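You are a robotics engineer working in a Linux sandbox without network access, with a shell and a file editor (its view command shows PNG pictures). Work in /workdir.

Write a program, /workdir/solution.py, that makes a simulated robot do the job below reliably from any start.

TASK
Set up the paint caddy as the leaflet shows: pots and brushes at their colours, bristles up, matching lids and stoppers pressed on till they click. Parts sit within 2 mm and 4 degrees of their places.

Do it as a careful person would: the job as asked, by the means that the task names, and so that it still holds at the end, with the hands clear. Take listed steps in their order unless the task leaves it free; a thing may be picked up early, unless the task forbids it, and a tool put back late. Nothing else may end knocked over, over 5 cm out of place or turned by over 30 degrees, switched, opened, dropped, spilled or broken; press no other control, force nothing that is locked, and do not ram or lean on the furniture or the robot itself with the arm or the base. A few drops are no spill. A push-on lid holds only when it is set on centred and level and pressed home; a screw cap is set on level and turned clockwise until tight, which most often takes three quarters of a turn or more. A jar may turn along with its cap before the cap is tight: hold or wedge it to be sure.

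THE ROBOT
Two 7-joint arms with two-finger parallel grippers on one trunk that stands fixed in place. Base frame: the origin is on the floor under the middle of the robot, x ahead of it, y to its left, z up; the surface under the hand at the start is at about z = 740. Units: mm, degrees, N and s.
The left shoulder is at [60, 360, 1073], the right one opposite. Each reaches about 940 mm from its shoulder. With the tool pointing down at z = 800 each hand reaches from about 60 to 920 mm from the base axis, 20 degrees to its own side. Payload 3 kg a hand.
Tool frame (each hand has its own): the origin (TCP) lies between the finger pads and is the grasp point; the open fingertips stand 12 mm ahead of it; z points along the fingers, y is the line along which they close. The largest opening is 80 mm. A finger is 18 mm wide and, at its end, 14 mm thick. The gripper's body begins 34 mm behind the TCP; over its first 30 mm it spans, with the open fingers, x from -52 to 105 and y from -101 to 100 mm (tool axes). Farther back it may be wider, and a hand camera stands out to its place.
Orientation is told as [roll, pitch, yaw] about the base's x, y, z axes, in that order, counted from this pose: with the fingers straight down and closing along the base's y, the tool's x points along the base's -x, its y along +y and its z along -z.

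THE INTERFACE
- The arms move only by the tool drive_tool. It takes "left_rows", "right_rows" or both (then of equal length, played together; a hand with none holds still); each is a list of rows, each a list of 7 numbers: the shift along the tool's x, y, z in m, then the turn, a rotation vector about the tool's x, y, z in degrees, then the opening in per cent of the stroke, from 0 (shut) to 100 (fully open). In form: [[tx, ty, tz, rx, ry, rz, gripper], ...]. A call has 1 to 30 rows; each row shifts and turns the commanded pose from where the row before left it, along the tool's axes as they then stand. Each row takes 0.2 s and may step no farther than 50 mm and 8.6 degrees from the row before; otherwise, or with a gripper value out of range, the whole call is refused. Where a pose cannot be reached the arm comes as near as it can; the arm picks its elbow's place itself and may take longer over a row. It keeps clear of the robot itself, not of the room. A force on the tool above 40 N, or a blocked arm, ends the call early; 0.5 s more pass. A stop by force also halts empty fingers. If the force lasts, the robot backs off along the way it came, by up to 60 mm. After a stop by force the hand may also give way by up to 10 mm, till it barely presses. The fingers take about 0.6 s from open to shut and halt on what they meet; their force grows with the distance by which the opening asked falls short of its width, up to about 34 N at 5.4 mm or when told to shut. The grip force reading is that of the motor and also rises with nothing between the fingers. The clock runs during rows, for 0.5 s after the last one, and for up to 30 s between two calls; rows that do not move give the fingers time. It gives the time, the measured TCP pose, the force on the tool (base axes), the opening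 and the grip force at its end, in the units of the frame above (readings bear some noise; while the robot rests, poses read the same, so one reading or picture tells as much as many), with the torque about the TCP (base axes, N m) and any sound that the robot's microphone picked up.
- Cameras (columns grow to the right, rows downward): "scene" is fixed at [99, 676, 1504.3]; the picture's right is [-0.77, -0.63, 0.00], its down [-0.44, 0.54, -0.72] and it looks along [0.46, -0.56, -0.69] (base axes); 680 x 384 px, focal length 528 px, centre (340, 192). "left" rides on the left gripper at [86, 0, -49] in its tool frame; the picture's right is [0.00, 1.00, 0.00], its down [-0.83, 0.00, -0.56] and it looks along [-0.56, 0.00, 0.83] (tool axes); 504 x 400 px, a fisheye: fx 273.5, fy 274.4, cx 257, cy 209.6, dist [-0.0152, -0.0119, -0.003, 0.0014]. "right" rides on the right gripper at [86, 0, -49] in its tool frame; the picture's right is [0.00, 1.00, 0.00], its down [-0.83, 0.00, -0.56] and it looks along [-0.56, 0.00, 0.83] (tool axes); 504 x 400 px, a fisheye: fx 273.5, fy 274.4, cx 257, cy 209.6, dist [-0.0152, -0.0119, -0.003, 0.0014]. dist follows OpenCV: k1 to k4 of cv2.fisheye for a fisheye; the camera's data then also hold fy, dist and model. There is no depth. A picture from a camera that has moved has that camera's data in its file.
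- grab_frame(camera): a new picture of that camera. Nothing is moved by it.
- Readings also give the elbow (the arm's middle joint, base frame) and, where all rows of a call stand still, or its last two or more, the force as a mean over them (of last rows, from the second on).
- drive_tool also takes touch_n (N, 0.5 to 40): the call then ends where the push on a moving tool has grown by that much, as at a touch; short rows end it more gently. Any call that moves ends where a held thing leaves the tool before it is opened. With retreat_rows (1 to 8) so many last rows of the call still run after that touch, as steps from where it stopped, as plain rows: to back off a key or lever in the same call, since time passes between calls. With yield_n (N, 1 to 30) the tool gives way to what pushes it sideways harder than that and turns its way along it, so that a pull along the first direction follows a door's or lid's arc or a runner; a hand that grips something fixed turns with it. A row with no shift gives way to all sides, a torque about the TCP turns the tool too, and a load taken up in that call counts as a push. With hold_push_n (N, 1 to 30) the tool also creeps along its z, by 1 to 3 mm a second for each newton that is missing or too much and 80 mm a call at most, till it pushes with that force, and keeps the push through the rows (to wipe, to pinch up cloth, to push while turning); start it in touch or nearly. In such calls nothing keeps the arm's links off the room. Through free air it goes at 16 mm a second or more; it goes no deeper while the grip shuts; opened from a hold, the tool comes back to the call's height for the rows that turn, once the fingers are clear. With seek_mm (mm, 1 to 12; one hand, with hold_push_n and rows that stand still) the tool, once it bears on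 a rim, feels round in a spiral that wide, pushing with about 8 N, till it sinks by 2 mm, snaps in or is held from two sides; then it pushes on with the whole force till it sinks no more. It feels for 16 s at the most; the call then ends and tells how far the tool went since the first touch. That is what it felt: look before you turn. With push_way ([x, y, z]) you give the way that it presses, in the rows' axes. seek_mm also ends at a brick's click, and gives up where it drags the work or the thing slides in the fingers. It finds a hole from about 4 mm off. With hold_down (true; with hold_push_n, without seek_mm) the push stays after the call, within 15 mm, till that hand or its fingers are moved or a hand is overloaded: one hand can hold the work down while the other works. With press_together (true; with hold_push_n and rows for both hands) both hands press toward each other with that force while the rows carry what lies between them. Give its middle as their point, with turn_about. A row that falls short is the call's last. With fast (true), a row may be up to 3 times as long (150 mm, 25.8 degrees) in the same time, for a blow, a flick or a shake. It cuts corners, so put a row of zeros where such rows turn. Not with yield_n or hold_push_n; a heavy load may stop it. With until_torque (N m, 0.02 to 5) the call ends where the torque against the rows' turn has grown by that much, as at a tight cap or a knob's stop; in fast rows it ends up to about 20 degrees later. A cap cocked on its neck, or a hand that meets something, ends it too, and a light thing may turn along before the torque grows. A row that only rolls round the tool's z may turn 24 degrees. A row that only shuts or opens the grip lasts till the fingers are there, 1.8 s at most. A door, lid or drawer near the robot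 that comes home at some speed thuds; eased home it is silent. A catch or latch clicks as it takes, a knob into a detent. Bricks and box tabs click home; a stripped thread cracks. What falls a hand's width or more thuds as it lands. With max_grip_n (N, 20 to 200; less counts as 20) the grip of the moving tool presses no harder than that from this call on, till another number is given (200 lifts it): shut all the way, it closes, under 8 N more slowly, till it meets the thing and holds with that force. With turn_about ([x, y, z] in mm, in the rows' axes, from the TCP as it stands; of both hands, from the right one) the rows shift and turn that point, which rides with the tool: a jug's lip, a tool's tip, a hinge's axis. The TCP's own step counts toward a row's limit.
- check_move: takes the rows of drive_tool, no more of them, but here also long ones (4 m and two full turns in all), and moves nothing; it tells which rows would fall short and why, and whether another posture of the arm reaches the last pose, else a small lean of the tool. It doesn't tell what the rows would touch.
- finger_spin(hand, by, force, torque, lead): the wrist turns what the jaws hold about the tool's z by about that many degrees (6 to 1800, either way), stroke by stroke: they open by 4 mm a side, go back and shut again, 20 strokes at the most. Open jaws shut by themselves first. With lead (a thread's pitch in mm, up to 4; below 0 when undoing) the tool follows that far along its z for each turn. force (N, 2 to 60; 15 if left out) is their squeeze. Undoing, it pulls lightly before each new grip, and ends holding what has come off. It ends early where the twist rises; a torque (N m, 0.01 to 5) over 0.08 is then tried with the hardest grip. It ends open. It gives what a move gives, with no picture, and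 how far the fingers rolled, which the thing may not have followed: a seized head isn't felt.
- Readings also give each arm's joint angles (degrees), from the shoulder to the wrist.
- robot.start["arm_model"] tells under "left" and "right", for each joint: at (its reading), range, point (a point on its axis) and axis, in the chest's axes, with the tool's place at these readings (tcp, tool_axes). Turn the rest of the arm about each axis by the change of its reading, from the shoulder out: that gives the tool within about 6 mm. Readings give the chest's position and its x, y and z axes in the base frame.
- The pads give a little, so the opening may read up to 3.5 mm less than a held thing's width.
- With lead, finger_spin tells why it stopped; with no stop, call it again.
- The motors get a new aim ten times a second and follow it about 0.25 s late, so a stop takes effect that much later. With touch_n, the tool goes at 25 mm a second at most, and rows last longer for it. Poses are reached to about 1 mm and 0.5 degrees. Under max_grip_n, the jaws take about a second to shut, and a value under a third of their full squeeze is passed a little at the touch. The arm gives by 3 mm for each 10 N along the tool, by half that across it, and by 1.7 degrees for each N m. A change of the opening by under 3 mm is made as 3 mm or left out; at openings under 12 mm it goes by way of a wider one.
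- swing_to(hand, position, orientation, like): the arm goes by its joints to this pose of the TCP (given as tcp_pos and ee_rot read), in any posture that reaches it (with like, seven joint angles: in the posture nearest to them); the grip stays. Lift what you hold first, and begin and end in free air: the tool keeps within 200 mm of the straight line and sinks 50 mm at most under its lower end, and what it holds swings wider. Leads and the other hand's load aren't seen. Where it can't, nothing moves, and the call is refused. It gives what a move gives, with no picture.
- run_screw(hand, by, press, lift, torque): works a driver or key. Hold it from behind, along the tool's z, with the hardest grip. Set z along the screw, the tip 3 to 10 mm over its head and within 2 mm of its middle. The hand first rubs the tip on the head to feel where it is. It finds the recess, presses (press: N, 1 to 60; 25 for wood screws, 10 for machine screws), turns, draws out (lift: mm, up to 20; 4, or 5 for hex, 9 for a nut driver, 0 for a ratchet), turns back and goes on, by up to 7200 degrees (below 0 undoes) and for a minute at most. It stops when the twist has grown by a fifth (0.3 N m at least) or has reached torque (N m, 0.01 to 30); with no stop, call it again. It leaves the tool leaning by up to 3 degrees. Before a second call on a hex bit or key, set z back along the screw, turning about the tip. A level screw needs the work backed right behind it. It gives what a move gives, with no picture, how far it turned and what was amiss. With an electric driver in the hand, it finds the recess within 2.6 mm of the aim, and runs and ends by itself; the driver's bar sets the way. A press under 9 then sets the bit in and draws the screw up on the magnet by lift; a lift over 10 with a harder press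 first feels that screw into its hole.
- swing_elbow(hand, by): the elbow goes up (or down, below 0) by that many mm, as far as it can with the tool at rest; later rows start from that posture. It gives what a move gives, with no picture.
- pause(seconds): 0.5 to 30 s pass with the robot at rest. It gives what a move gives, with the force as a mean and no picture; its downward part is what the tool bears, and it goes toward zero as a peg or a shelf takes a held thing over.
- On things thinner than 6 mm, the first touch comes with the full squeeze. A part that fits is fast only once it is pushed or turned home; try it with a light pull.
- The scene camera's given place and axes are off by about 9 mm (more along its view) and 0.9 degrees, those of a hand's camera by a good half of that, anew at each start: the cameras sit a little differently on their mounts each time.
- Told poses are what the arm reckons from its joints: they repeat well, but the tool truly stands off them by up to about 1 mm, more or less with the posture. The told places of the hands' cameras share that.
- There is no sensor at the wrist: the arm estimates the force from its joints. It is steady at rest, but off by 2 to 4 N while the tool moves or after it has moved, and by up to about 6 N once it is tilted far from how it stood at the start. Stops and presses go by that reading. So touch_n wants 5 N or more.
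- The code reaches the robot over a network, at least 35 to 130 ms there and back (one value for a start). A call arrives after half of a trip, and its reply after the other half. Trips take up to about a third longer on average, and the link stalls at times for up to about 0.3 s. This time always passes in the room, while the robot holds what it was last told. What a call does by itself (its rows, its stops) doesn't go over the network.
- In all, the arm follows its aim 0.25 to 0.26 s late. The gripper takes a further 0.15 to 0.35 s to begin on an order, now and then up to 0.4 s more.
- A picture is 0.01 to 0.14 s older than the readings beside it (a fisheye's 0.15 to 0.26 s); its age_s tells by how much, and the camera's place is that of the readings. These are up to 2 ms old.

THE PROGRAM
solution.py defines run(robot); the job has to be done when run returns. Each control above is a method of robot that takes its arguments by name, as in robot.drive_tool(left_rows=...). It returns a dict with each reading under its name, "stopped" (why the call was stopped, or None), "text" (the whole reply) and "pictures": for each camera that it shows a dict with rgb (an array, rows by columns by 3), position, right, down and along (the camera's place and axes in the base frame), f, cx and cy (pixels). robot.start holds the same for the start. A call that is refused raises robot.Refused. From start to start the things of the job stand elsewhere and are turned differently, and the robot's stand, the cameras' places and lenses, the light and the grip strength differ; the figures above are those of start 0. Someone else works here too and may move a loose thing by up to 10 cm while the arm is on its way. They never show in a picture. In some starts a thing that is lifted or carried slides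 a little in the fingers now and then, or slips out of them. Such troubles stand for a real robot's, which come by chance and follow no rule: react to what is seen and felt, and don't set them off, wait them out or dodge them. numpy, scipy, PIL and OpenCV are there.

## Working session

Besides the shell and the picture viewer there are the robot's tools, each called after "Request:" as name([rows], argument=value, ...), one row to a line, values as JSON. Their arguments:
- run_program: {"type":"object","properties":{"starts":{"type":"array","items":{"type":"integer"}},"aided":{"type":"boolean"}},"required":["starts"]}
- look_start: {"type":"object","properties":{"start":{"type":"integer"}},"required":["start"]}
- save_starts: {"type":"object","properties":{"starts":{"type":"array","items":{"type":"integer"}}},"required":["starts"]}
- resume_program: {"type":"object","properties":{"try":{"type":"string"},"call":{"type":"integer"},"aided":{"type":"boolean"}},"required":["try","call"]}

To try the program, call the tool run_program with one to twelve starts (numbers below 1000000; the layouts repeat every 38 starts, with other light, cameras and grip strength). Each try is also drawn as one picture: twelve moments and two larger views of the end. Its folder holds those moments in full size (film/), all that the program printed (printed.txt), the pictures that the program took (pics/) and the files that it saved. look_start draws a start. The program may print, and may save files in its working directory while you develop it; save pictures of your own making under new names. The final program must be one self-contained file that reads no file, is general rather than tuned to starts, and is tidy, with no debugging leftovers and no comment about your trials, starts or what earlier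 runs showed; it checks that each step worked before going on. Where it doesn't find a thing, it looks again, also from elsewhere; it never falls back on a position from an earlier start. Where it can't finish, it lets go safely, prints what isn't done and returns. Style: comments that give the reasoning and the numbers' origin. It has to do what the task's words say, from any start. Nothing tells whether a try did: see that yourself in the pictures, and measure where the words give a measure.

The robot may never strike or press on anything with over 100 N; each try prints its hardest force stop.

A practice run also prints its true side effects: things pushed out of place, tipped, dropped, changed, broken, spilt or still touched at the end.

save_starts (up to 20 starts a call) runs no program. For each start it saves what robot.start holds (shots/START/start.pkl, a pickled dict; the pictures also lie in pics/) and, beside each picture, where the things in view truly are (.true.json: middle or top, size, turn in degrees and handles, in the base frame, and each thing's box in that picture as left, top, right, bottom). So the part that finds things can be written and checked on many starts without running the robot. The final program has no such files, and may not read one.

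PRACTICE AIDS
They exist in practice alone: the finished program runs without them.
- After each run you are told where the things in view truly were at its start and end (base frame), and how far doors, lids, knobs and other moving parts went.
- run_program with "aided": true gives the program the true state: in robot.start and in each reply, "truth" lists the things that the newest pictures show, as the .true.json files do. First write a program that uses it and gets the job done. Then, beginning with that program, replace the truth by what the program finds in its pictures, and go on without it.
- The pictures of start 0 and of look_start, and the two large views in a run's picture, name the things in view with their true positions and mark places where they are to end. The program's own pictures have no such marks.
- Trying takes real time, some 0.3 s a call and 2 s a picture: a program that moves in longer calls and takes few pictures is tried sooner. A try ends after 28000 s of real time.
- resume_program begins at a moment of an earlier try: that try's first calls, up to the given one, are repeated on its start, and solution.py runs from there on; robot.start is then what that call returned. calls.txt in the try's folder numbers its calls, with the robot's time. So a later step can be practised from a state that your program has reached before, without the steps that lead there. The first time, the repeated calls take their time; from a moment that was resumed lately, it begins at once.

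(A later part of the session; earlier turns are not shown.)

```bash
cd /workdir; cat src/a_geometry.py src/c_arm.py
```

```text
"""Set up the paint caddy in the leaflet's order: pots, lids, stoppers, brushes.

Outline
  1. Find the caddy by its coloured rings and use it as a target to calibrate both hand cameras.
  2. Find each part by fitting its outline, and map the bare table and the leaflets' foot line.
  3. For each part: look again, grip it, pass it to the other hand if it has to be turned or is out of
     reach, measure how it sits in the fingers, feel it into its place, and check it there by sight.
Units are mm, N and radians unless a name says degrees; places are in the base frame.
"""
import contextlib
import copy
import functools
import itertools

import cv2
import numpy as np
from scipy.spatial.transform import Rotation

HANDS = ("left", "right")
OTHER = {"left": "right", "right": "left"}
SIDE = {"left": 1, "right": -1}
COLOURS = ("blue", "green", "yellow", "red")      # order of the rings along the caddy, as in the leaflet
KINDS = ("pot", "lid", "stopper", "brush")        # steps 2 to 5 of the leaflet
UP = np.array([0.0, 0.0, 1.0])
TABLE_Z = 740.0                                   # from the robot's description
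MAT_Z = TABLE_Z + 6.0                             # the work mat is 6 mm thick

# Parts as stacks of cones (radius below, radius above, from, to), the foot at 0; measured in side views.
PROFILES = {
    "pot": [(23.1, 23.95, 0, 1.5), (23.95, 25.7, 1.5, 58)],
    "lid": [(28.65, 28.35, 0, 14.2)],
    "stopper": [(8.7, 9.3, 0, 8), (13.2, 13.2, 8, 10.5), (7.15, 7.15, 10.5, 23)],
    "brush": [(4.3, 6.4, 0, 4), (6.4, 6.4, 4, 80), (6.4, 5.4, 80, 100), (5.6, 5.6, 100, 121), (6.2, 5.0, 121, 143)],
}
# The ways in which a part can rest, as degrees between its axis and the vertical; they follow from its shape.
RESTING = {"pot": (0, 88, 180), "lid": (0, 90), "stopper": (0, 114, 66, 180), "brush": (90,)}
HANDLE_CONES = 3            # only the brush's handle is coloured; ferrule and bristles follow
# The caddy's frame: origin in the middle of its top, y along the row of holes; measured in pictures.
CADDY_SIZE = (120.0, 310.0, 30.0)
HOLE_PITCH = 76.0
POT_HOLE = (-16.0, 25.1, 32.0)                    # x, radius of the hole, outer radius of its ring
BRUSH_HOLE = (42.1, 6.5, 13.4)
# Height of each part's foot over the caddy's top when it is home; felt by putting the parts in.
SEAT = {"pot": -22.0, "lid": 24.3, "stopper": 29.5, "brush": -26.5}
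GRAZING = np.radians(32)                          # seen flatter than this, the gloss hides the paint's colour
LEAFLET_SLOPE = np.radians(60)                    # the leaflets' easels, measured in a side view


class Trouble(Exception):
    """A step did not work; the caller looks again and tries anew."""


# ---------------------------------------------------------------------------------------------- geometry

def unit(v):
    return v / np.maximum(np.linalg.norm(v, axis=-1, keepdims=True), 1e-12)


def turn(rotvec):
    return Rotation.from_rotvec(rotvec).as_matrix()


def degrees_between(a, b):
    return np.degrees(np.arccos(np.clip(unit(a) @ unit(b), -1, 1)))


def swing(a, b):
    """Rotation vector of the least turn that takes direction a to direction b."""
    axis = np.cross(a, b)
    if np.linalg.norm(axis) < 1e-9 and a @ b < 0:
        axis = np.cross(a, [0.6, 0.8, 0.0] if abs(a[2]) > 0.5 else UP) * 1e-9
    return unit(axis * 1e6) * np.arctan2(np.linalg.norm(axis), a @ b)


class Pose:
    """A place p and three axes, the columns of R."""

    def __init__(self, p=(0, 0, 0), R=np.eye(3)):
        self.p, self.R = np.array(p, float), np.array(R, float)

    @staticmethod
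    def along(p, axis):
        return Pose(p, turn(swing(UP, unit(np.asarray(axis, float)))))

    @property
    def z(self):
        return self.R[:, 2]

    def __matmul__(self, other):
        return Pose(self.place(other.p), self.R @ other.R)

    def inverse(self):
        return Pose(-self.p @ self.R, self.R.T)

    def place(self, points):
        return np.asarray(points) @ self.R.T + self.p

    def local(self, points):
        return (np.asarray(points) - self.p) @ self.R

    def moved(self, shift):
        return Pose(self.p + shift, self.R)

    def nudged(self, shift, rotvec, pivot):
        R = turn(rotvec)
        return Pose(pivot + R @ (self.p - pivot) + shift, R @ self.R)

    def spun(self, angle):
        return Pose(self.p, self.R @ turn([0, 0, angle]))

    def degrees_to(self, other):
        return np.degrees(np.arccos(np.clip((np.trace(self.R.T @ other.R) - 1) / 2, -1, 1)))


def circle(radius, spacing):
    """Unit vectors round z, so many that they lie `spacing` apart at that radius."""
    a = np.linspace(0, 2 * np.pi, max(12, int(2 * np.pi * radius / spacing)), endpoint=False)
    return np.stack([np.cos(a), np.sin(a), 0 * a], 1)


class Turned:
    """A solid of revolution about its pose's z."""

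    def __init__(self, cones, pose, colour=None):
        self.cones, self.pose, self.colour = cones, pose, colour
        self.length = cones[-1][3]
        self.radius = max(max(c[:2]) for c in cones)
        self.extent = np.hypot(self.radius, self.length / 2)

    @property
    def middle(self):
        return self.pose.p + self.pose.z * self.length / 2

    def gap(self, points):
        """Distance of each point from the solid, below zero inside it."""
        q = self.pose.local(points)
        rho, h = np.hypot(q[..., 0], q[..., 1]), q[..., 2]
        best = np.inf
        for r0, r1, h0, h1 in self.cones:
            out, over = rho - np.interp(h, (h0, h1), (r0, r1)), np.maximum(h0 - h, h - h1)
            best = np.minimum(best, np.hypot(out.clip(0), over.clip(0)) + np.maximum(out, over).clip(None, 0))
        return best

    def depth(self, eye, rays, grow=0.0, cones=None):
        """Roughly how far each ray runs till it meets the solid; inf for a miss."""
        e, d = self.pose.local(eye), rays @ self.pose.R
        rise = np.where(np.abs(d[..., 2]) < 1e-9, 1e-9, d[..., 2])
        flat = np.maximum(d[..., 0] ** 2 + d[..., 1] ** 2, 1e-12)
        nearest = -(d[..., :2] @ e[:2]) / flat
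        miss2 = e[:2] @ e[:2] - flat * nearest ** 2
        best = np.full(rise.shape, np.inf)
        for r0, r1, h0, h1 in cones or self.cones:
            ta, tb = (h0 - grow - e[2]) / rise, (h1 + grow - e[2]) / rise
            t0, t1 = np.minimum(ta, tb), np.maximum(ta, tb)
            for t in (t0, t1, np.clip(nearest, t0, t1)):
                r = np.interp(e[2] + t * rise, (h0, h1), (r0, r1)) + grow
                hit = (miss2 + flat * (t - nearest) ** 2 < r * r) & (t > 0)
                entry = np.maximum(t0, nearest - np.sqrt(np.maximum(r * r - miss2, 0) / flat))
                best = np.where(hit, np.minimum(best, entry), best)
        return best

    def skin(self, spacing=5.0):
        rings = [circle(r, spacing) * r + h * UP for r0, r1, h0, h1 in self.cones
                 for r, h in np.linspace((r0, h0), (r1, h1), int((h1 - h0) / spacing) + 2)]
        return np.vstack(rings)


class Part(Turned):
    def __init__(self, kind, colour, pose=None):
        super().__init__(PROFILES[kind], pose, colour)
        self.kind = kind
        self.painted = self.cones[:HANDLE_CONES] if kind == "brush" else self.cones
        self.hold = None        # its pose in the tool frame while a hand holds it
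        self.placing = False    # held so that it can be put in
        self.home = False       # put in its place
        self.last_seen = None   # where to begin looking if it gets lost

    def __str__(self):
        return f"{self.colour} {self.kind}"

    def at(self, pose):
        return Part(self.kind, self.colour, pose)

    def outline(self, eye):
        """Points on the edge of the coloured silhouette, their outward normals, and the colour's index."""
        e = self.pose.local(eye)
        points, normals = [], []
        for cone in self.painted:
            r0, r1, h0, h1 = cone
            limit = r0 + (r1 - r0) / (h1 - h0) * (e[2] - h0)        # the cone's radius at the eye's height
            ring = circle(r1, 1.5)
            facing = ring @ e > limit
            P, T = [], []
            for r, h, cap_facing in ((r0, h0, e[2] < h0), (r1, h1, e[2] > h1)):
                rim = ring[facing != cap_facing]
                P.append(rim * r + h * UP)
                T.append(np.cross(UP, rim))
            if abs(limit) < np.hypot(*e[:2]) and h1 - h0 > 4:
                for sign in (1, -1):
                    a = np.arctan2(e[1], e[0]) + sign * np.arccos(limit / np.hypot(*e[:2]))
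                    out = np.array([np.cos(a), np.sin(a), 0])
                    line = np.linspace(out * r0 + h0 * UP, out * r1 + h1 * UP, int((h1 - h0) / 1.5) + 2)[1:-1]
                    P.append(line)
                    T.append(np.tile(line[-1] - line[0], (len(line), 1)))
            P, T = np.vstack(P), np.vstack(T)
            n = unit(np.cross(T, P - e))
            n *= np.sign(np.sum(n * (P - (h0 + h1) / 2 * UP), 1))[:, None]
            # Keep what has no more of the part just outside it.
            free = np.isinf(self.depth(eye, unit(P + 0.6 * n - e) @ self.pose.R.T))
            if self.kind == "brush":
                free &= np.abs(unit(P - e)[:, 2]) < np.cos(GRAZING)
            points.append(P[free])
            normals.append(n[free])
        points = np.vstack(points)
        return self.pose.place(points), np.vstack(normals) @ self.pose.R.T, \
            np.full(len(points), COLOURS.index(self.colour))


class Boxes:
    """A solid made of boxes, each (x0, x1, y0, y1, z0, z1) in its pose's frame."""
    colour = None

    def __init__(self, boxes, pose):
        boxes = np.array(boxes, float)
        self.low, self.high, self.pose = boxes[:, 0::2], boxes[:, 1::2], pose
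        self.extent = np.linalg.norm(self.high.max(0) - self.low.min(0)) / 2

    @property
    def middle(self):
        return self.pose.place((self.high.max(0) + self.low.min(0)) / 2)

    def gap(self, points):
        q = self.pose.local(points)[..., None, :]
        d = np.maximum(self.low - q, q - self.high)
        return (np.linalg.norm(d.clip(0), axis=-1) + d.max(-1).clip(None, 0)).min(-1)

    def depth(self, eye, rays, grow=0.0):
        e, d = self.pose.local(eye), rays @ self.pose.R
        d = np.where(np.abs(d) < 1e-9, 1e-9, d)
        best = np.full(d.shape[:-1], np.inf)
        for low, high in zip(self.low - grow, self.high + grow):
            ta, tb = (low - e) / d, (high - e) / d
            t0, t1 = np.minimum(ta, tb).max(-1), np.maximum(ta, tb).min(-1)
            best = np.where((t0 < t1) & (t0 > 0), np.minimum(best, t0), best)
        return best

    def skin(self, spacing):
        faces = []
        for low, high in zip(self.low, self.high):
            axes = [np.linspace(a, b, int(np.ceil((b - a) / spacing)) + 1) for a, b in zip(low, high)]
            grid = np.stack(np.meshgrid(*axes, indexing="ij"), -1).reshape(-1, 3)
            faces.append(grid[((grid == low) | (grid == high)).any(1)])
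        return np.vstack(faces)


class Caddy(Boxes):
    def __init__(self, pose):
        x, y, z = CADDY_SIZE
        super().__init__([(-x / 2, x / 2, -y / 2, y / 2, -z, 0)], pose)

    @staticmethod
    def hole(colour, spec):
        return np.array([spec[0], (COLOURS.index(colour) - 1.5) * HOLE_PITCH, 0.0])

    def seat(self, part):
        """The pose of that part when it is home."""
        spec = BRUSH_HOLE if part.kind == "brush" else POT_HOLE
        return self.pose @ Pose(self.hole(part.colour, spec) + SEAT[part.kind] * UP)

    def rings(self):
        return [Turned([(spec[2], spec[2], 0, 0.1)], self.pose @ Pose(self.hole(colour, spec)), colour)
                for colour in COLOURS for spec in (POT_HOLE, BRUSH_HOLE)]

    def outline(self, eye):
        """Both edges of each ring; the normals point away from the paint."""
        points, normals, paints = [], [], []
        for colour, spec in itertools.product(COLOURS, (POT_HOLE, BRUSH_HOLE)):
            for radius, sign in ((spec[1], -1), (spec[2], 1)):
                out = circle(radius, 2.5)
                P = self.pose.place(self.hole(colour, spec) + radius * out)
                out = out @ self.pose.R.T
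                n = unit(np.cross(np.cross(self.pose.z, out), P - eye))
                points.append(P)
                normals.append(n * sign * np.sign(np.sum(n * out, 1))[:, None])
                paints.append(np.full(len(P), COLOURS.index(colour)))
        steep = unit(eye - np.vstack(points)) @ self.pose.z > np.sin(GRAZING)
        return np.vstack(points)[steep], np.vstack(normals)[steep], np.concatenate(paints)[steep]


# The hand in its tool frame, from the robot's description and side views of it.
FINGERTIP = 12.0            # the fingertips stand this far ahead of the TCP
PAD_MIDDLE = 3.0            # the pads run from -5.5 to 12
HAND_BODY = [(-13, 13, -101, 101, -46, -34), (-22, 22, -102, 102, -100, -46), (-32, 32, -45, 45, -107, -52),
             (-52, -22, -18, 18, -87, -45)]
CAMERA_BODY = [(66, 90, -16, 16, -80, -50), (86, 108, -16, 16, -88, -44), (30, 70, -7, 7, -102, -68)]
WRIST_BODY = [(-45, 45, -45, 45, -290, -107), (-75, 75, -75, 75, -145, -110)]
CAMERA_MOUNT = Pose((86, 0, -49), Rotation.from_matrix(
    np.array([[0, 1, 0], [-0.827, 0, -0.562], [-0.562, 0, 0.827]]).T).as_matrix())


def finger_boxes(opening):
    """Each finger: the pad with its steel, the slanting shank, and the root."""
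    w = opening / 2
    spans = ((9, w, w + 15, -6, FINGERTIP), (9.5, w + 8, w + 22, -16, -6), (11, w + 10, w + 28, -34, -16))
    return [(-x, x, *sorted((s * y0, s * y1)), z0, z1) for x, y0, y1, z0, z1 in spans for s in (1, -1)]


# -------------------------------------------------------------------------------------------------- arms

DOWN = np.diag([-1.0, 1.0, -1.0])       # the tool's axes at roll = pitch = yaw = 0
FULL_OPENING = 80.0
ROW_DEGREES = 7.5                       # a row may turn 8.6 degrees
YAW_MIDDLE = np.radians(-65)            # the left wrist's range lies about this yaw; mirrored for the right
WRIST_BACK = 240.0                      # from the TCP to where the forearm meets the wrist
GIVE = 0.3                              # mm per N that the arm gives along the tool


def unpack(marks):
    """Places and axes from marks: (x, y, z, lean about x, lean about y, yaw), in which paths are straight."""
    flat = marks.reshape(-1, 6)
    R = turn(flat[:, 3:] * (1, 1, 0)) @ turn(flat[:, 3:] * UP) @ DOWN
    return marks[..., :3], R.reshape(marks.shape[:-1] + (3, 3))


class Arm:
    """One arm: its kinematics, its camera and the calls that move it."""

    def __init__(self, robot, name, readings):
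        self.robot, self.name, self.readings = robot, name, readings        # both arms share the readings
        self.camera = Camera(robot.start["pictures"][name])
        self.model = {k: np.array(v, float) for k, v in robot.start["arm_model"][name].items()}
        self.opening = FULL_OPENING
        self.load = None
        self.clicked = False                                                # a push fit was heard to snap home
        self.park = Pose((400, 570 * SIDE[name], 1000), DOWN)               # beside the work, out of its way
        self.rest = self.follow(self.joints[None], self.route([self.pose, self.park])[:, None])[0][0]

    @property
    def pose(self):
        rot = Rotation.from_euler("xyz", self.readings[self.name + "_ee_rot"], degrees=True)
        return Pose(self.readings[self.name + "_tcp_pos"], rot.as_matrix() @ DOWN)

    @property
    def joints(self):
        return np.array(self.readings[self.name + "_joint angles"], float)

    @property
    def width(self):
        return self.readings[self.name + "_width"]

    @property
    def force(self):
        return np.array(self.readings[self.name + "_force"], float)

    def solids(self, pose=None):
        """Fingers, hand, camera and wrist, where they are or would be."""
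        return [Boxes(boxes, pose or self.pose)
                for boxes in (finger_boxes(self.width), HAND_BODY, CAMERA_BODY, WRIST_BODY)]

    def forearm(self):
        elbow, wrist = np.array(self.readings[self.name + "_elbow"]), self.pose.place(-WRIST_BACK * UP)
        return Turned([(70, 70, 0, np.linalg.norm(wrist - elbow))], Pose.along(elbow, wrist - elbow))

    def mark(self, pose):
        lean = swing(-UP, pose.z)
        level = turn(-lean) @ pose.R @ DOWN
        middle = YAW_MIDDLE * SIDE[self.name]
        yaw = (np.arctan2(level[1, 0], level[0, 0]) - middle + np.pi) % (2 * np.pi) - np.pi + middle
        return np.r_[pose.p, lean[:2], yaw]

    def route(self, poses, step=40.0):
        """Marks one row apart through these poses, the first one included."""
        marks = [self.mark(pose) for pose in poses]
        out = [marks[0][None]]
        for a, b in zip(marks, marks[1:]):
            n = max(np.linalg.norm(b[:3] - a[:3]) / step, np.degrees(np.linalg.norm(b[3:] - a[3:])) / ROW_DEGREES)
            out.append(np.linspace(a, b, max(int(np.ceil(n)), 1) + 1)[1:])
        return np.vstack(out)

    def follow(self, joints, marks):
        """Play routes (steps, routes, 6) with least joint motion, as the robot does.

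        Returns the last joint angles and a strain for each route: 0 when easy, 1 close to a joint's limit
        or to a stretched elbow, inf when out of reach.
        """
        m = self.model
        chest, axes = np.array(self.readings["chest position"]), np.array(self.readings["chest axes"]).T
        low, high = m["range"].T.copy()
        low[3] = 27.0                                   # at this reading the elbow is fully stretched
        joints = np.array(joints, float)
        missed = np.zeros(len(joints), bool)
        for k, (p, R) in enumerate(zip(*unpack(np.concatenate([marks, marks[[-1] * 4]])))):
            A, t = np.tile(axes, (len(joints), 1, 1)), np.tile(chest, (len(joints), 1))
            ways, points = [], []
            for j in range(7):
                ways.append(A @ m["axis"][j])
                points.append(A @ m["point"][j] + t)
                A = A @ turn(np.radians(joints[:, j:j + 1] - m["at"][j]) * m["axis"][j])
                t = points[-1] - A @ m["point"][j]
            tcp, ways = A @ m["tcp"] + t, np.stack(ways, 1)
            # A radian counts as 300 mm.
            J = np.concatenate([np.cross(ways, tcp[:, None] - np.stack(points, 1)), 300 * ways], -1)
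            twist = Rotation.from_matrix(R @ (A @ m["tool_axes"].T).transpose(0, 2, 1)).as_rotvec()
            error = np.hstack([p - tcp, 300 * twist])
            step = J @ np.linalg.solve(J.transpose(0, 2, 1) @ J + 150 * np.eye(6), error[..., None])
            joints = np.clip(joints + np.degrees(step[..., 0]).clip(-25, 25), low, high)
            missed |= np.linalg.norm(error, axis=1) > (150 if k < len(marks) + 3 else 3)
        margin = np.minimum(joints - low, high - joints)
        strain = (((32 - margin).clip(0) / 22) ** 2).sum(1)
        return joints, np.where(missed | (margin.min(1) < 10), np.inf, strain)

    def strain(self, poses):
        """The strain of reaching each pose from the parking place."""
        marks = np.array([self.mark(pose) for pose in poses])
        strain = self.follow(np.tile(self.rest, (len(marks), 1)), np.linspace(self.mark(self.park), marks, 16))[1]
        near_seam = np.abs(marks[:, 5] - YAW_MIDDLE * SIDE[self.name]) > np.radians(160)
        return np.where(near_seam, np.inf, strain)

    def rows(self, poses, step, most=None):
        """Rows count from the measured pose, so each call also takes out what the last one fell short by."""
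        marks = self.route([self.pose] + list(poses), step)
        if most and len(marks) > most + 1:
            marks = marks[np.linspace(0, len(marks) - 1, most + 1).round().astype(int)]
        p, R = unpack(marks)
        shifts = np.einsum("nji,nj->ni", R[:-1], np.diff(p, axis=0)) / 1000
        turns = Rotation.from_matrix(R[:-1].transpose(0, 2, 1) @ R[1:]).as_rotvec(degrees=True)
        return [row + self.still()[0][6:] for row in np.hstack([shifts, turns]).tolist()]

    def still(self, count=1):
        return [[0.0] * 6 + [float(100 * self.opening / FULL_OPENING)]] * count

    def drive(self, rows, **options):
        """Play rows; returns why they were stopped, or None."""
        stopped = None
        while rows and not stopped:
            reply = self.robot.drive_tool(**{self.name + "_rows": rows[:30]}, **options)
            self.readings.update(reply)
            stopped, rows = reply["stopped"], rows[30:]
            self.clicked |= "snap" in str(reply.get("heard"))
        if self.load:
            self.load.pose = self.pose @ self.load.hold
        return stopped

    def reaches(self, poses):
        reply = self.robot.check_move(**{self.name + "_rows": self.rows(poses, 40.0, most=30)})
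        return "fall short" not in reply["text"]

    def move(self, *poses, step=40.0):
        """Through free air; two still rows let the arm come to rest, as a fisheye's picture is 0.26 s old."""
        stopped = self.drive(self.rows(poses, step) + self.still(2))
        if stopped:
            raise Trouble(f"the {self.name} arm was stopped: {stopped}")
        if np.linalg.norm(self.pose.p - poses[-1].p) > 25:
            raise Trouble(f"the {self.name} arm fell short")

    def feel(self, shift, force=8.0, step=5.0):
        """Shift slowly, without a turn, till the push has grown by `force`; returns as drive does."""
        return self.drive(self.rows([self.pose.moved(shift)], step), touch_n=force)

    def seek(self, way, force):
        """Let the robot feel for the hole that the held part has just missed, and push it in along `way`."""
        return self.drive(self.still(10), hold_push_n=force, seek_mm=4.0, push_way=(way @ self.pose.R).tolist())

    def grip(self, opening):
        self.opening = min(opening, FULL_OPENING)
        self.drive(self.still())

    def reset_posture(self):
        """Long runs of rows let the elbow wander; from the parking place it can swing back."""
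        if np.abs(self.joints - self.rest).max() > 25 or np.linalg.norm(self.pose.p - self.park.p) > 30:
            self.readings.update(self.robot.swing_to(
                hand=self.name, position=self.park.p.tolist(), orientation=[0, 0, 0], like=self.rest.tolist()))
```

```bash
cd /workdir; cat src/d_scene.py src/e_plan.py
```

```text
# ------------------------------------------------------------------------------------------------- scene

ROOM_CAP = 40.0             # more room than this makes no difference
GOOD_FIT = 0.5              # right poses have 0.7 or more of their outline on edges, wrong ones under 0.4
# The rack under a brush, in the brush's frame with x up: its floor and two notched rails; measured in pictures.
RACK = [(-18.5, -14, -25, 25, 27.5, 89.5), (-18.5, 0.5, -25, 25, 27.5, 37.5), (-18.5, 0.5, -25, 25, 79.5, 89.5)]


def x_up(pose):
    """The same pose of a turned part, rolled so that its x is as upright as can be."""
    return pose.spun(np.arctan2(pose.R[2, 1], pose.R[2, 0]))


class Scene:
    """What is known of the table and of the things on it. A part whose pose is None has to be sought."""
    CELL = 5.0

    def __init__(self):
        self.caddy = None
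        self.parts = [Part(kind, colour) for kind in KINDS for colour in COLOURS]
        self.rack = []
        self.leaflet_x = np.inf
        self.grid = plan_grid(self.CELL) + TABLE_Z * UP
        self.bare = np.zeros(self.grid.shape[:2], bool)

    def part(self, kind, colour):
        return self.parts[KINDS.index(kind) * len(COLOURS) + COLOURS.index(colour)]

    def solids(self, *skip):
        """The caddy and the parts that rest somewhere."""
        things = [self.caddy] + [part for part in self.parts if not part.hold]
        return [thing for thing in things if thing and thing.pose and thing not in skip]

    def map_table(self, views):
        """Mark where the views show the bare, pale green table."""
        seen, green = np.zeros((2,) + self.bare.shape)
        for view in views:
            near = np.linalg.norm(self.grid - view.eye.p, axis=-1) < 480
            near[near] = view.sees(self.grid[near], self.solids())
            r, g, b = sample(view.rgb, view.pixels(self.grid[near])).T
            seen[near] += 1
            green[near] += (r > 0.62 * g) & (r < 0.92 * g) & (b > 0.62 * g) & (b < 0.93 * g)
        bare = cv2.medianBlur((green > 0.5 * seen).astype(np.uint8), 5)
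        self.bare = np.where(seen > 0, bare > 0, self.bare)

    def floor(self, points):
        """The mat's height, or the table's where it is bare for 10 mm round."""
        clear = cv2.erode(self.bare.astype(np.uint8), np.ones((5, 5))).astype(np.float32)
        return MAT_Z - (MAT_Z - TABLE_Z) * sample(clear, ((points - self.grid[0, 0]) / self.CELL)[..., 1::-1])

    def room(self, points, margins, solids):
        """The least room in each set of points (sets, n, 3) beyond the margin that each point asks for."""
        x, _, z = np.moveaxis(points, -1, 0)
        # The floor is known better than the things, so the fingertips may come four times closer to it.
        room = np.minimum(4 * (z - self.floor(points) - 2 * margins), ROOM_CAP)
        leaflet = (self.leaflet_x - x) * np.sin(LEAFLET_SLOPE) + (z - TABLE_Z) * np.cos(LEAFLET_SLOPE)
        room = np.minimum(room, leaflet - 4 - margins)
        margins = np.broadcast_to(margins, room.shape)
        squares = np.sum(points ** 2, -1)
        for solid in solids:
            middle = solid.middle
            near = squares - 2 * points @ middle < (solid.extent + ROOM_CAP) ** 2 - middle @ middle
            room[near] = np.minimum(room[near], solid.gap(points[near]) - margins[near])
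        return room.min(-1)

    def free_spot(self, part):
        """A bare piece of table for this part that both hands reach, as far from other things as need be."""
        room = cv2.distanceTransform(np.pad(self.bare, 1).astype(np.uint8), cv2.DIST_L2, 5)[1:-1, 1:-1] * self.CELL
        room = room - part.length / 2 * (part.kind == "brush") - part.radius
        for solid in self.solids(part) + self.rack:
            room = np.minimum(room, solid.gap(self.grid + 10 * UP) - part.extent - 25)
        cost = np.linalg.norm(self.grid[..., :2] - (470, 0), axis=-1) + 4 * (35 - room).clip(0)
        cost[room < 8] = np.inf
        at = np.unravel_index(cost.argmin(), cost.shape)
        return self.grid[at] if cost[at] < 400 else None

    def set_caddy(self, pose):
        self.caddy.pose = pose
        for part in self.parts:
            if part.home:
                part.pose = self.caddy.seat(part)

    def is_gone(self, thing, views):
        """Whether near views that should show the thing's paint show none."""
        painted = []
        for view in views:
            P, n, paints = thing.outline(view.eye.p)
            if not len(P):
                continue
            P = P - 2.5 * n
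            seen = view.sees(P, self.solids(thing)) & (np.linalg.norm(P - view.eye.p, axis=1) < 330)
            for k in np.unique(paints[seen]):
                painted.extend(sample(view.paint[k], view.pixels(P[seen & (paints == k)])) > 0.1)
        return len(painted) > 40 and np.mean(painted) < 0.45

    def refit(self, part, views):
        """Fit a resting part from a rough pose in the nearest views; returns how well it fits."""
        others = self.solids(part)
        probe = part.pose.place([(0, 0, 0), (0, 0, part.painted[-1][3])])
        views = sorted((v for v in views if v.sees(probe, others).any()),
                       key=lambda v: np.linalg.norm(v.eye.p - part.middle))[:5]
        if len(views) < 2:
            return 0.0
        agree = fit(part, views, others, [8, 5, 3], [8, 8, 4, 7, 7, 7])
        if agree < 0.2:
            return 0.0
        if part.kind == "brush":
            slide_along(part, views, others)
            fit(part, views, others, [5, 3], [4, 4, 4, 3, 3, 3])
        tilt = 7.0
        if degrees_between(part.pose.z, UP) < 3.5:              # within the fit's error of standing level
            part.pose, tilt = part.pose.nudged(0, swing(part.pose.z, UP), part.middle), 0.01
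        agree = fit(part, views, others, [2, 1.2], [3, 3, 3, tilt, tilt, 5])
        lowest = part.pose.place(part.skin())[:, 2].min()
        supported = TABLE_Z - 5 < lowest < MAT_Z + 24 or 0 < self.caddy.gap(part.middle) + 20 < 110
        return agree if supported else 0.0

    def reorient(self, part, views):
        """A squat part has much the same outline whichever way it points, so try its axis all round."""
        middle, others = part.middle, self.solids(part)
        best = (self.refit(part, views) + 0.03, part.pose)
        part.pose = None
        for tilt, count in ((0, 1), (35, 5), (70, 9), (110, 9), (145, 5), (180, 1)):
            for yaw in np.radians(np.arange(count) * 360 / count):
                axis = turn(yaw * UP) @ turn([0, np.radians(tilt), 0]) @ UP
                trial = part.at(Pose.along(middle - axis * part.length / 2, axis))
                if fit(trial, views, others, [5, 4, 3], [4, 4, 4, 20, 20, 20]) > best[0] - 0.25:
                    best = max(best, (self.refit(trial, views), trial.pose), key=lambda b: b[0])
        part.pose = best[1]

    def measure(self, part, views):
        """Bring the part and its neighbours up to date from near views; the newest view has to agree."""
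        if self.refit(part, views) < GOOD_FIT:
            self.search(part, views)
        if part.pose and part.kind == "stopper":
            self.reorient(part, views)
        if part.pose and not self.confirms(part, views[-1]):
            part.pose = None
        self.notice_changes(views[-2:], but=part)

    def confirms(self, thing, view):
        """Whether this view by itself shows the thing where it is believed to be."""
        return fit(copy.copy(thing), [view], self.solids(thing), [1.5], [0.5] * 6) > 0.35

    def search(self, part, views):
        """Look for a part among the patches of its colour that nothing else accounts for."""
        part.pose = None
        known = [s for s in self.solids() + self.caddy.rings() if s.colour == part.colour]
        top = self.caddy.pose.p[2]
        candidates = []
        for view in views:
            for rays in view.patches(part.colour, known):
                supports = [MAT_Z - 2] + [MAT_Z + 12] * (part.kind == "brush")
                if np.isfinite(self.caddy.depth(view.eye.p, rays.mean(0))):
                    supports += [top] + [top + SEAT[part.kind] + 5] * (part.kind != "brush")
                candidates += guesses(part, view, rays, supports)
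        best, tried = (GOOD_FIT, None), []
        for _, pose in sorted(candidates, key=lambda c: -c[0] - 0.1 * (c[1].z[2] > 0.9)):
            trial = part.at(pose)
            if trial.middle[0] > self.leaflet_x or any(
                    np.linalg.norm(trial.middle - t.middle) < 7 and degrees_between(pose.z, t.pose.z) < 20
                    for t in tried):
                continue
            tried.append(part.at(pose))
            agree = self.refit(trial, views) + 0.05 * (trial.pose.z[2] > 0.9)
            if agree > best[0]:
                best = (agree, trial.pose)
            if best[0] > 0.85 or len(tried) > 14:
                break
        part.pose = best[1]
        if part.pose and part.kind == "brush":
            self.orient_brush(part, views)
        return part.pose is not None

    def orient_brush(self, brush, views):
        """The handle looks alike both ways round; the bristles tell which end is which."""
        flipped = brush.at(brush.pose @ Pose(brush.painted[-1][3] * UP, DOWN))
        others = self.solids(brush)
        if bristle_contrast(flipped, views, others) > bristle_contrast(brush, views, others):
            brush.pose = flipped.pose
        on_rack = abs(brush.middle[2] - MAT_Z - 18.5) < 4 and abs(brush.pose.z[2]) < 0.1
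        if on_rack and all(np.linalg.norm(piece.pose.p - brush.pose.p) > 20 for piece in self.rack):
            self.rack.append(Boxes(RACK, x_up(brush.pose)))

    def notice_changes(self, views, but=None):
        """Loose parts may be moved at any time: seek those that are gone, or still missing, in these views."""
        for part in self.parts:
            if part is not but and not part.home and not part.hold and (not part.pose or self.is_gone(part, views)):
                self.search(part, views)

    def track_caddy(self, views):
        """Follow the small shifts that pushing parts in gives the caddy; returns how well it fits."""
        seen = Caddy(self.caddy.pose)
        agree = fit(seen, views, self.solids(self.caddy), [6, 4, 2, 1], [4, 4, 0.01, 0.01, 0.01, 1.5], seen.pose)
        if agree > 0.35:
            self.set_caddy(seen.pose)
        return agree

    def is_seated(self, part, views):
        """Whether the views show the part in its place; None if they show too little of it to tell."""
        seat = self.caddy.seat(part)
        trial = part.at(seat)
        if self.is_gone(part, views):
            return False
        others = self.solids(part) + [ring for ring in self.caddy.rings() if ring.colour == part.colour]
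        if fit(trial, views, others, [4, 2, 1], [2, 2, 2, 2, 2, 0.01]) < 0.4:
            return None
        return np.linalg.norm(trial.pose.p - seat.p) < 3 and degrees_between(trial.pose.z, seat.z) < 4


# ---------------------------------------------------------------------------------------------- planning

# Opening of the jaws round each part: 7 to 9 mm to spare on each side.
OPENING = {"pot": 68.0, "lid": 74.0, "stopper": 32.0, "brush": 27.0}
# Heights on the part that the fingertips may reach down to when it is to be put in: a pot by its top, a lid
# by its skirt, a stopper by the knob just over its flange, a brush by its ferrule.
FINGERTIP_AT = {"pot": (37,), "lid": (3, 8), "stopper": (13,), "brush": (103,)}
# Heights at which a part may be taken when it has to change hands, which leave the above places free.
HANDLE_AT = {"pot": (14,), "lid": (7.5,), "stopper": (1,), "brush": (58, 49, 12)}
# Heights at which a part that lies awkwardly may be taken just to move it to a better spot.
ANYHOW_AT = {"pot": (29, 46), "lid": (7.5,), "stopper": (4, 9, 17), "brush": (30, 75, 90)}
# How far a part goes in from its first touch, and the gap above that from which the camera sees past it.
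ENTRY = {"pot": 22.0, "lid": 12.0, "stopper": 10.0, "brush": 26.5}
HOVER = {"pot": 70.0, "lid": 55.0, "stopper": 45.0, "brush": 45.0}
# The tilts at which a part may be put aside, and their costs: any but upright means more handling, or rolling.
SET_DOWN = {"pot": {0: 0, 180: 2, 88: 6}, "lid": {0: 0, 180: 2}, "stopper": {0: 0, 66: 2, 114: 3, 180: 3},
            "brush": {90: 0}}
STAND_OFF = 75.0            # from here the hand's camera looks straight at what it is about to grip
HEIGHTS = np.array([825, 860, 915, 970, 1040])      # to travel at; the first clears a pot that has not been seen
PASS_COST, RELAY_COST, AWKWARD = 2.0, 3.5, 10.0


class Grip:
    """A way to hold a part: its pose in the tool frame, and whether it can be put in from there."""

    def __init__(self, hold, placing, cost=0.0):
        self.hold, self.placing, self.cost = hold, placing, cost


def grips(kind, anyhow=False):
    def hold(height, degrees, depth):
        R = turn([0, np.pi - np.radians(degrees), 0])           # at 0 degrees the part's top faces the palm
        return Pose(depth * UP - R[:, 2] * height, R)

    found = []
    for (rank, tip), degrees in itertools.product(enumerate(FINGERTIP_AT[kind]), (0, 15, -15, 30, -30)):
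        corner = 9 * (np.cos(np.radians(degrees)) + abs(np.sin(np.radians(degrees))))       # of the 18 mm pad
        found.append(Grip(hold(tip + corner, degrees, PAD_MIDDLE), True, rank + abs(degrees) / 30))
    for (rank, height), depth, degrees in itertools.product(
            enumerate(HANDLE_AT[kind]), (PAD_MIDDLE, 7.5), (*range(-165, -59, 15), *range(60, 181, 15))):
        found.append(Grip(hold(height, degrees, depth), False, 0.4 * rank + 0.1 * (depth - PAD_MIDDLE)))
    for height, depth, degrees in itertools.product(ANYHOW_AT[kind] * anyhow, (5, 9.5), range(-170, 181, 10)):
        found.append(Grip(hold(height, degrees, depth), False, 0.2 * depth))
    return found


def crowding(room):
    """The cost of having so little room: nothing from 14 mm on, impossible under 2 mm."""
    return np.where(room < 2, np.inf, ((14 - room).clip(0) / 6) ** 2)


@functools.lru_cache
def hand_skin(opening):
    """Points on the hand, and the margin each asks for: the body's shape is known less well than the fingers'."""
    fingers = Boxes(finger_boxes(opening), Pose()).skin(6.0)
    body = np.vstack([Boxes(HAND_BODY + CAMERA_BODY, Pose()).skin(14.0), Boxes(WRIST_BODY, Pose()).skin(30.0)])
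    return np.vstack([fingers, body]), np.r_[np.zeros(len(fingers)), np.full(len(body), 5.0)]


def aligned(tool, hold, goal):
    """The tool pose nearest to `tool` that has the held part at `goal`, whatever its roll."""
    held = tool @ hold
    return tool.nudged(goal.p - held.p, swing(held.z, goal.z), held.p)


def way_up(part):
    """The way along which a resting part is approached and lifted."""
    return part.pose.z if part.pose.z[2] > 0.9 else UP


def centred(hold):
    """Shutting jaws bring a round part into the plane between them."""
    return Pose(hold.p * (1, 0, 1), turn([0, np.arctan2(hold.z[0], hold.z[2]), 0]))


class Planner:
    """Chooses poses by their cost: strain of the arm, lack of room, lean of the tool."""

    def __init__(self, scene, arms):
        self.scene, self.arms = scene, arms

    def other(self, arm):
        return self.arms[OTHER[arm.name]]

    def room(self, tools, opening, skip=(), load=None, more=()):
        points, margins = hand_skin(opening)
        if load:
            skin = load.hold.place(load.skin(8.0))
            points, margins = np.vstack([points, skin]), np.r_[margins, np.zeros(len(skin))]
        solids = self.scene.solids(*skip) + self.scene.rack + list(more)
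        return self.scene.room(np.array([tool.place(points) for tool in tools]), margins, solids)

    def stances(self, arm, part, pose, options, beneath=()):
        """For each grip the best (cost, tool pose) with the part at `pose`."""
        upright = x_up(pose)
        tools = [(grip, upright.spun(roll) @ grip.hold.inverse())
                 for grip in options for roll in np.radians(range(0, 360, 15))]
        tools = [(grip, tool) for grip, tool in tools if tool.z[2] < -0.64]         # leaning 50 degrees at most
        best = dict.fromkeys(options, (np.inf, None))
        if not tools:
            return best
        cost = np.maximum(arm.strain([tool for _, tool in tools]),
                          arm.strain([tool.moved(90 * UP) for _, tool in tools]))
        # Jaws that close level centre the part; others push it along the table.
        cost += [(degrees_between(t.z, -UP) / 35) ** 2 + (t.R[2, 1] / 0.25) ** 2 for _, t in tools]
        able = np.flatnonzero(np.isfinite(cost))
        if len(able):
            cost[able] += crowding(self.room([tools[i][1] for i in able], OPENING[part.kind], [part, *beneath]))
        for i in able:
            grip, tool = tools[i]
            if cost[i] < best[grip][0]:
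                best[grip] = (cost[i], tool)
        return best

    def seatings(self, arm, part, options):
        placing = [grip for grip in options if grip.placing]
        # A stopper's flange keeps the fingertips off its own lid.
        beneath = [self.scene.part("lid", part.colour)] * (part.kind == "stopper")
        return self.stances(arm, part, self.scene.caddy.seat(part), placing, beneath)

    def takeovers(self, part, hold, onward):
        """Ways for the other hand to take a part held so: (cost, its grip, its tool in the giver's frame).

        onward: for each grip, the (cost, tool pose) of what that hand is then to do with the part.
        """
        points, margins = hand_skin(OPENING[part.kind])
        giver = Boxes(finger_boxes(OPENING[part.kind]) + finger_boxes(2 * part.radius - 6)
                      + HAND_BODY + CAMERA_BODY + WRIST_BODY, Pose())
        found = []
        for grip, (cost, _) in onward.items():
            for quarter in range(4 if np.isfinite(cost) else 0):
                tool = hold.spun(quarter * np.pi / 2) @ grip.hold.inverse()
                if tool.z[2] < 0.3:                     # the wrists need 75 degrees between them
                    room = np.min(giver.gap(tool.place(points)) - margins)
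                    # Crossed jaws are better: each pair then centres the part along the other's pads.
                    found.append((cost + grip.cost + crowding(room) + 0.5 * (quarter % 2 == 0), grip, tool))
        return sorted((f for f in found if np.isfinite(f[0])), key=lambda f: f[0])

    def meeting(self, giver, part, takeovers):
        """Where the two hands meet, as low as there is room: (cost, grip, giver's tool, taker's tool)."""
        taker, options = self.other(giver), []
        across = np.array([0.0, -SIDE[giver.name], 0.0])
        for cost, grip, relative in takeovers[:4]:
            for degrees in range(0, 360, 20):
                R = turn(np.radians(degrees) * across) @ turn(swing(unit(UP - relative.z), across))
                for x, z in itertools.product((440, 540), (880, 940, 1000)):
                    give = Pose((x, 0, z) - R @ relative.p / 2, R)
                    take = give @ relative
                    if max(give.z[2], take.z[2]) < 0.1:
                        options.append((cost + (z - 880) / 120 + 2 + give.z[2] + take.z[2], grip, give, take))
        if not options:
            return np.inf, None, None, None
        cost = np.array([option[0] for option in options])
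        for arm, k in ((giver, 2), (taker, 3)):
            for back in (0, STAND_OFF):
                able = np.flatnonzero(np.isfinite(cost))
                if len(able):
                    tools = [options[i][k].moved(-back * options[i][k].z) for i in able]
                    cost[able] += arm.strain(tools) / 2
                    cost[able] += crowding(self.room(tools, OPENING[part.kind], [part]) - 20)
        return (cost.min(),) + options[cost.argmin()][1:]

    def set_downs(self, arm, part, options):
        """For each grip the best (cost, tool pose) to leave the part on a free spot, upright if it can stand."""
        best = dict.fromkeys(options, (np.inf, None))
        spot = self.scene.free_spot(part)
        if spot is None:
            return best
        for tilt, extra in SET_DOWN[part.kind].items():
            for yaw in np.radians(range(0, 360, 45)) if tilt % 180 else [0]:
                pose = Pose(spot, turn(yaw * UP) @ turn([0, np.radians(tilt), 0]))
                middle, lowest = part.at(pose).middle, pose.place(part.skin())[:, 2].min()
                pose = pose.moved((spot - middle) * (1, 1, 0) + (TABLE_Z - lowest) * UP)
                for grip, (cost, tool) in self.stances(arm, part, pose, options).items():
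                    best[grip] = min(best[grip], (cost + extra, tool), key=lambda stance: stance[0])
        return best

    def pick(self, part, may_relay, anyhow=False):
        """The cheapest way to take up a part, counting what has to follow: (arm, grip, tool, next step), or ()."""
        options = grips(part.kind, anyhow)
        seatings = {arm: self.seatings(arm, part, options) for arm in self.arms.values()}
        least = min(cost for found in seatings.values() for cost, _ in found.values())
        plans = [(np.inf,)]
        for arm in self.arms.values():
            takes = [(cost + grip.cost, grip, tool)
                     for grip, (cost, tool) in self.stances(arm, part, part.pose, options).items() if tool]
            takes.sort(key=lambda take: take[0])
            plans += [(cost + seatings[arm][grip][0], arm, grip, tool, "insert")
                      for cost, grip, tool in takes if grip.placing]
            for cost, grip, tool in takes[:12]:
                if not grip.placing and cost + least + PASS_COST < min(plan[0] for plan in plans):
                    plans += [(cost + PASS_COST + takeover[0], arm, grip, tool, "pass")
                              for takeover in self.takeovers(part, grip.hold, seatings[self.other(arm)])[:1]]
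            extra = RELAY_COST + least + PASS_COST * (part.kind == "brush")
            if may_relay and takes and takes[0][0] + extra < min(plan[0] for plan in plans):
                downs = self.set_downs(arm, part, [grip for _, grip, _ in takes[:8]])
                plans += [(cost + extra + downs[grip][0], arm, grip, tool, "relay") for cost, grip, tool in takes[:8]]
        best = min(plans, key=lambda plan: plan[0])
        if best[0] > AWKWARD and not anyhow:
            return self.pick(part, may_relay, anyhow=True)
        return best[1:]

    def viewpoints(self, arm, point, distance, unlike=(), variety=35.0, pitches=(-15, 5, 25)):
        """Ways (cost, arm, tool pose) to look at a point; the camera should be turned well away from `unlike`."""
        tools = []
        for yaw, pitch in itertools.product(np.radians(range(0, 360, 30)), np.radians(pitches)):
            R = turn(yaw * UP) @ turn([0, pitch, 0]) @ DOWN
            tools.append(Pose(point - R @ (CAMERA_MOUNT.z * distance + CAMERA_MOUNT.p), R))
        other = self.other(arm)
        staying = other.solids() + [other.forearm(), other.load] if other.load else other.solids(other.park)
        cost = arm.strain(tools) + crowding(self.room(tools, arm.opening, load=arm.load, more=staying) - 15)
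        for i, tool in enumerate(tools):
            eye, mark = tool @ CAMERA_MOUNT, arm.mark(tool) - arm.mark(arm.pose)
            cost[i] += np.linalg.norm(mark[:3]) / 600 + np.linalg.norm(mark[3:]) / 4
            cost[i] += sum((max(variety - degrees_between(eye.z, way), 0) / 12) ** 2 for way in unlike)
            if other.load:                          # the forearms must not cross
                apart = (tool.place(-WRIST_BACK * UP) - other.pose.place(-WRIST_BACK * UP))[1] * SIDE[arm.name]
                cost[i] += (max(240 - apart, 0) / 40) ** 2 if apart > 160 else np.inf
            cost[i] += 3 * any(s.depth(eye.p, eye.z) < distance - 45 for s in self.scene.solids() + staying)
        return [(c, arm, tool) for c, tool in zip(cost, tools) if np.isfinite(c)]

    def path(self, arm, goal):
        """Up, across and down by the shortest way that leaves 20 mm of room; None if there is no such way."""
        points = hand_skin(arm.opening)[0]
        if arm.load:
            points = np.vstack([points, arm.load.hold.place(arm.load.skin())])
        other = self.other(arm)
        in_the_way = other.solids() + [other.forearm()] + [other.load] * bool(other.load)

        def roomy(tools):
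            return self.room(tools, arm.opening, load=arm.load, more=in_the_way).min() > 20

        def raised(pose):
            lowest = pose.place(points)[:, 2].min()
            return [pose.moved(lift * UP) for lift in np.unique((HEIGHTS - lowest).clip(0))
                    if roomy([pose.moved(lift * UP)])]

        ways = []
        for start, end in itertools.product(raised(arm.pose), raised(goal)):
            middle = Pose(*unpack((arm.mark(start) + arm.mark(end)) / 2))
            aside = 130 * unit(np.cross(UP, end.p - start.p))
            ways += [[start, *via, end, goal] for via in ([], [middle.moved(aside)], [middle.moved(-aside)])]
        ways.sort(key=lambda way: np.linalg.norm(np.diff([pose.p for pose in [arm.pose] + way], axis=0), axis=1).sum())
        clear = (way for way in ways if roomy([Pose(p, R) for p, R in zip(*unpack(arm.route(way[:-1], 25.0)))]))
        return next((way for way in itertools.islice(clear, 6) if arm.reaches(way)), None)
```

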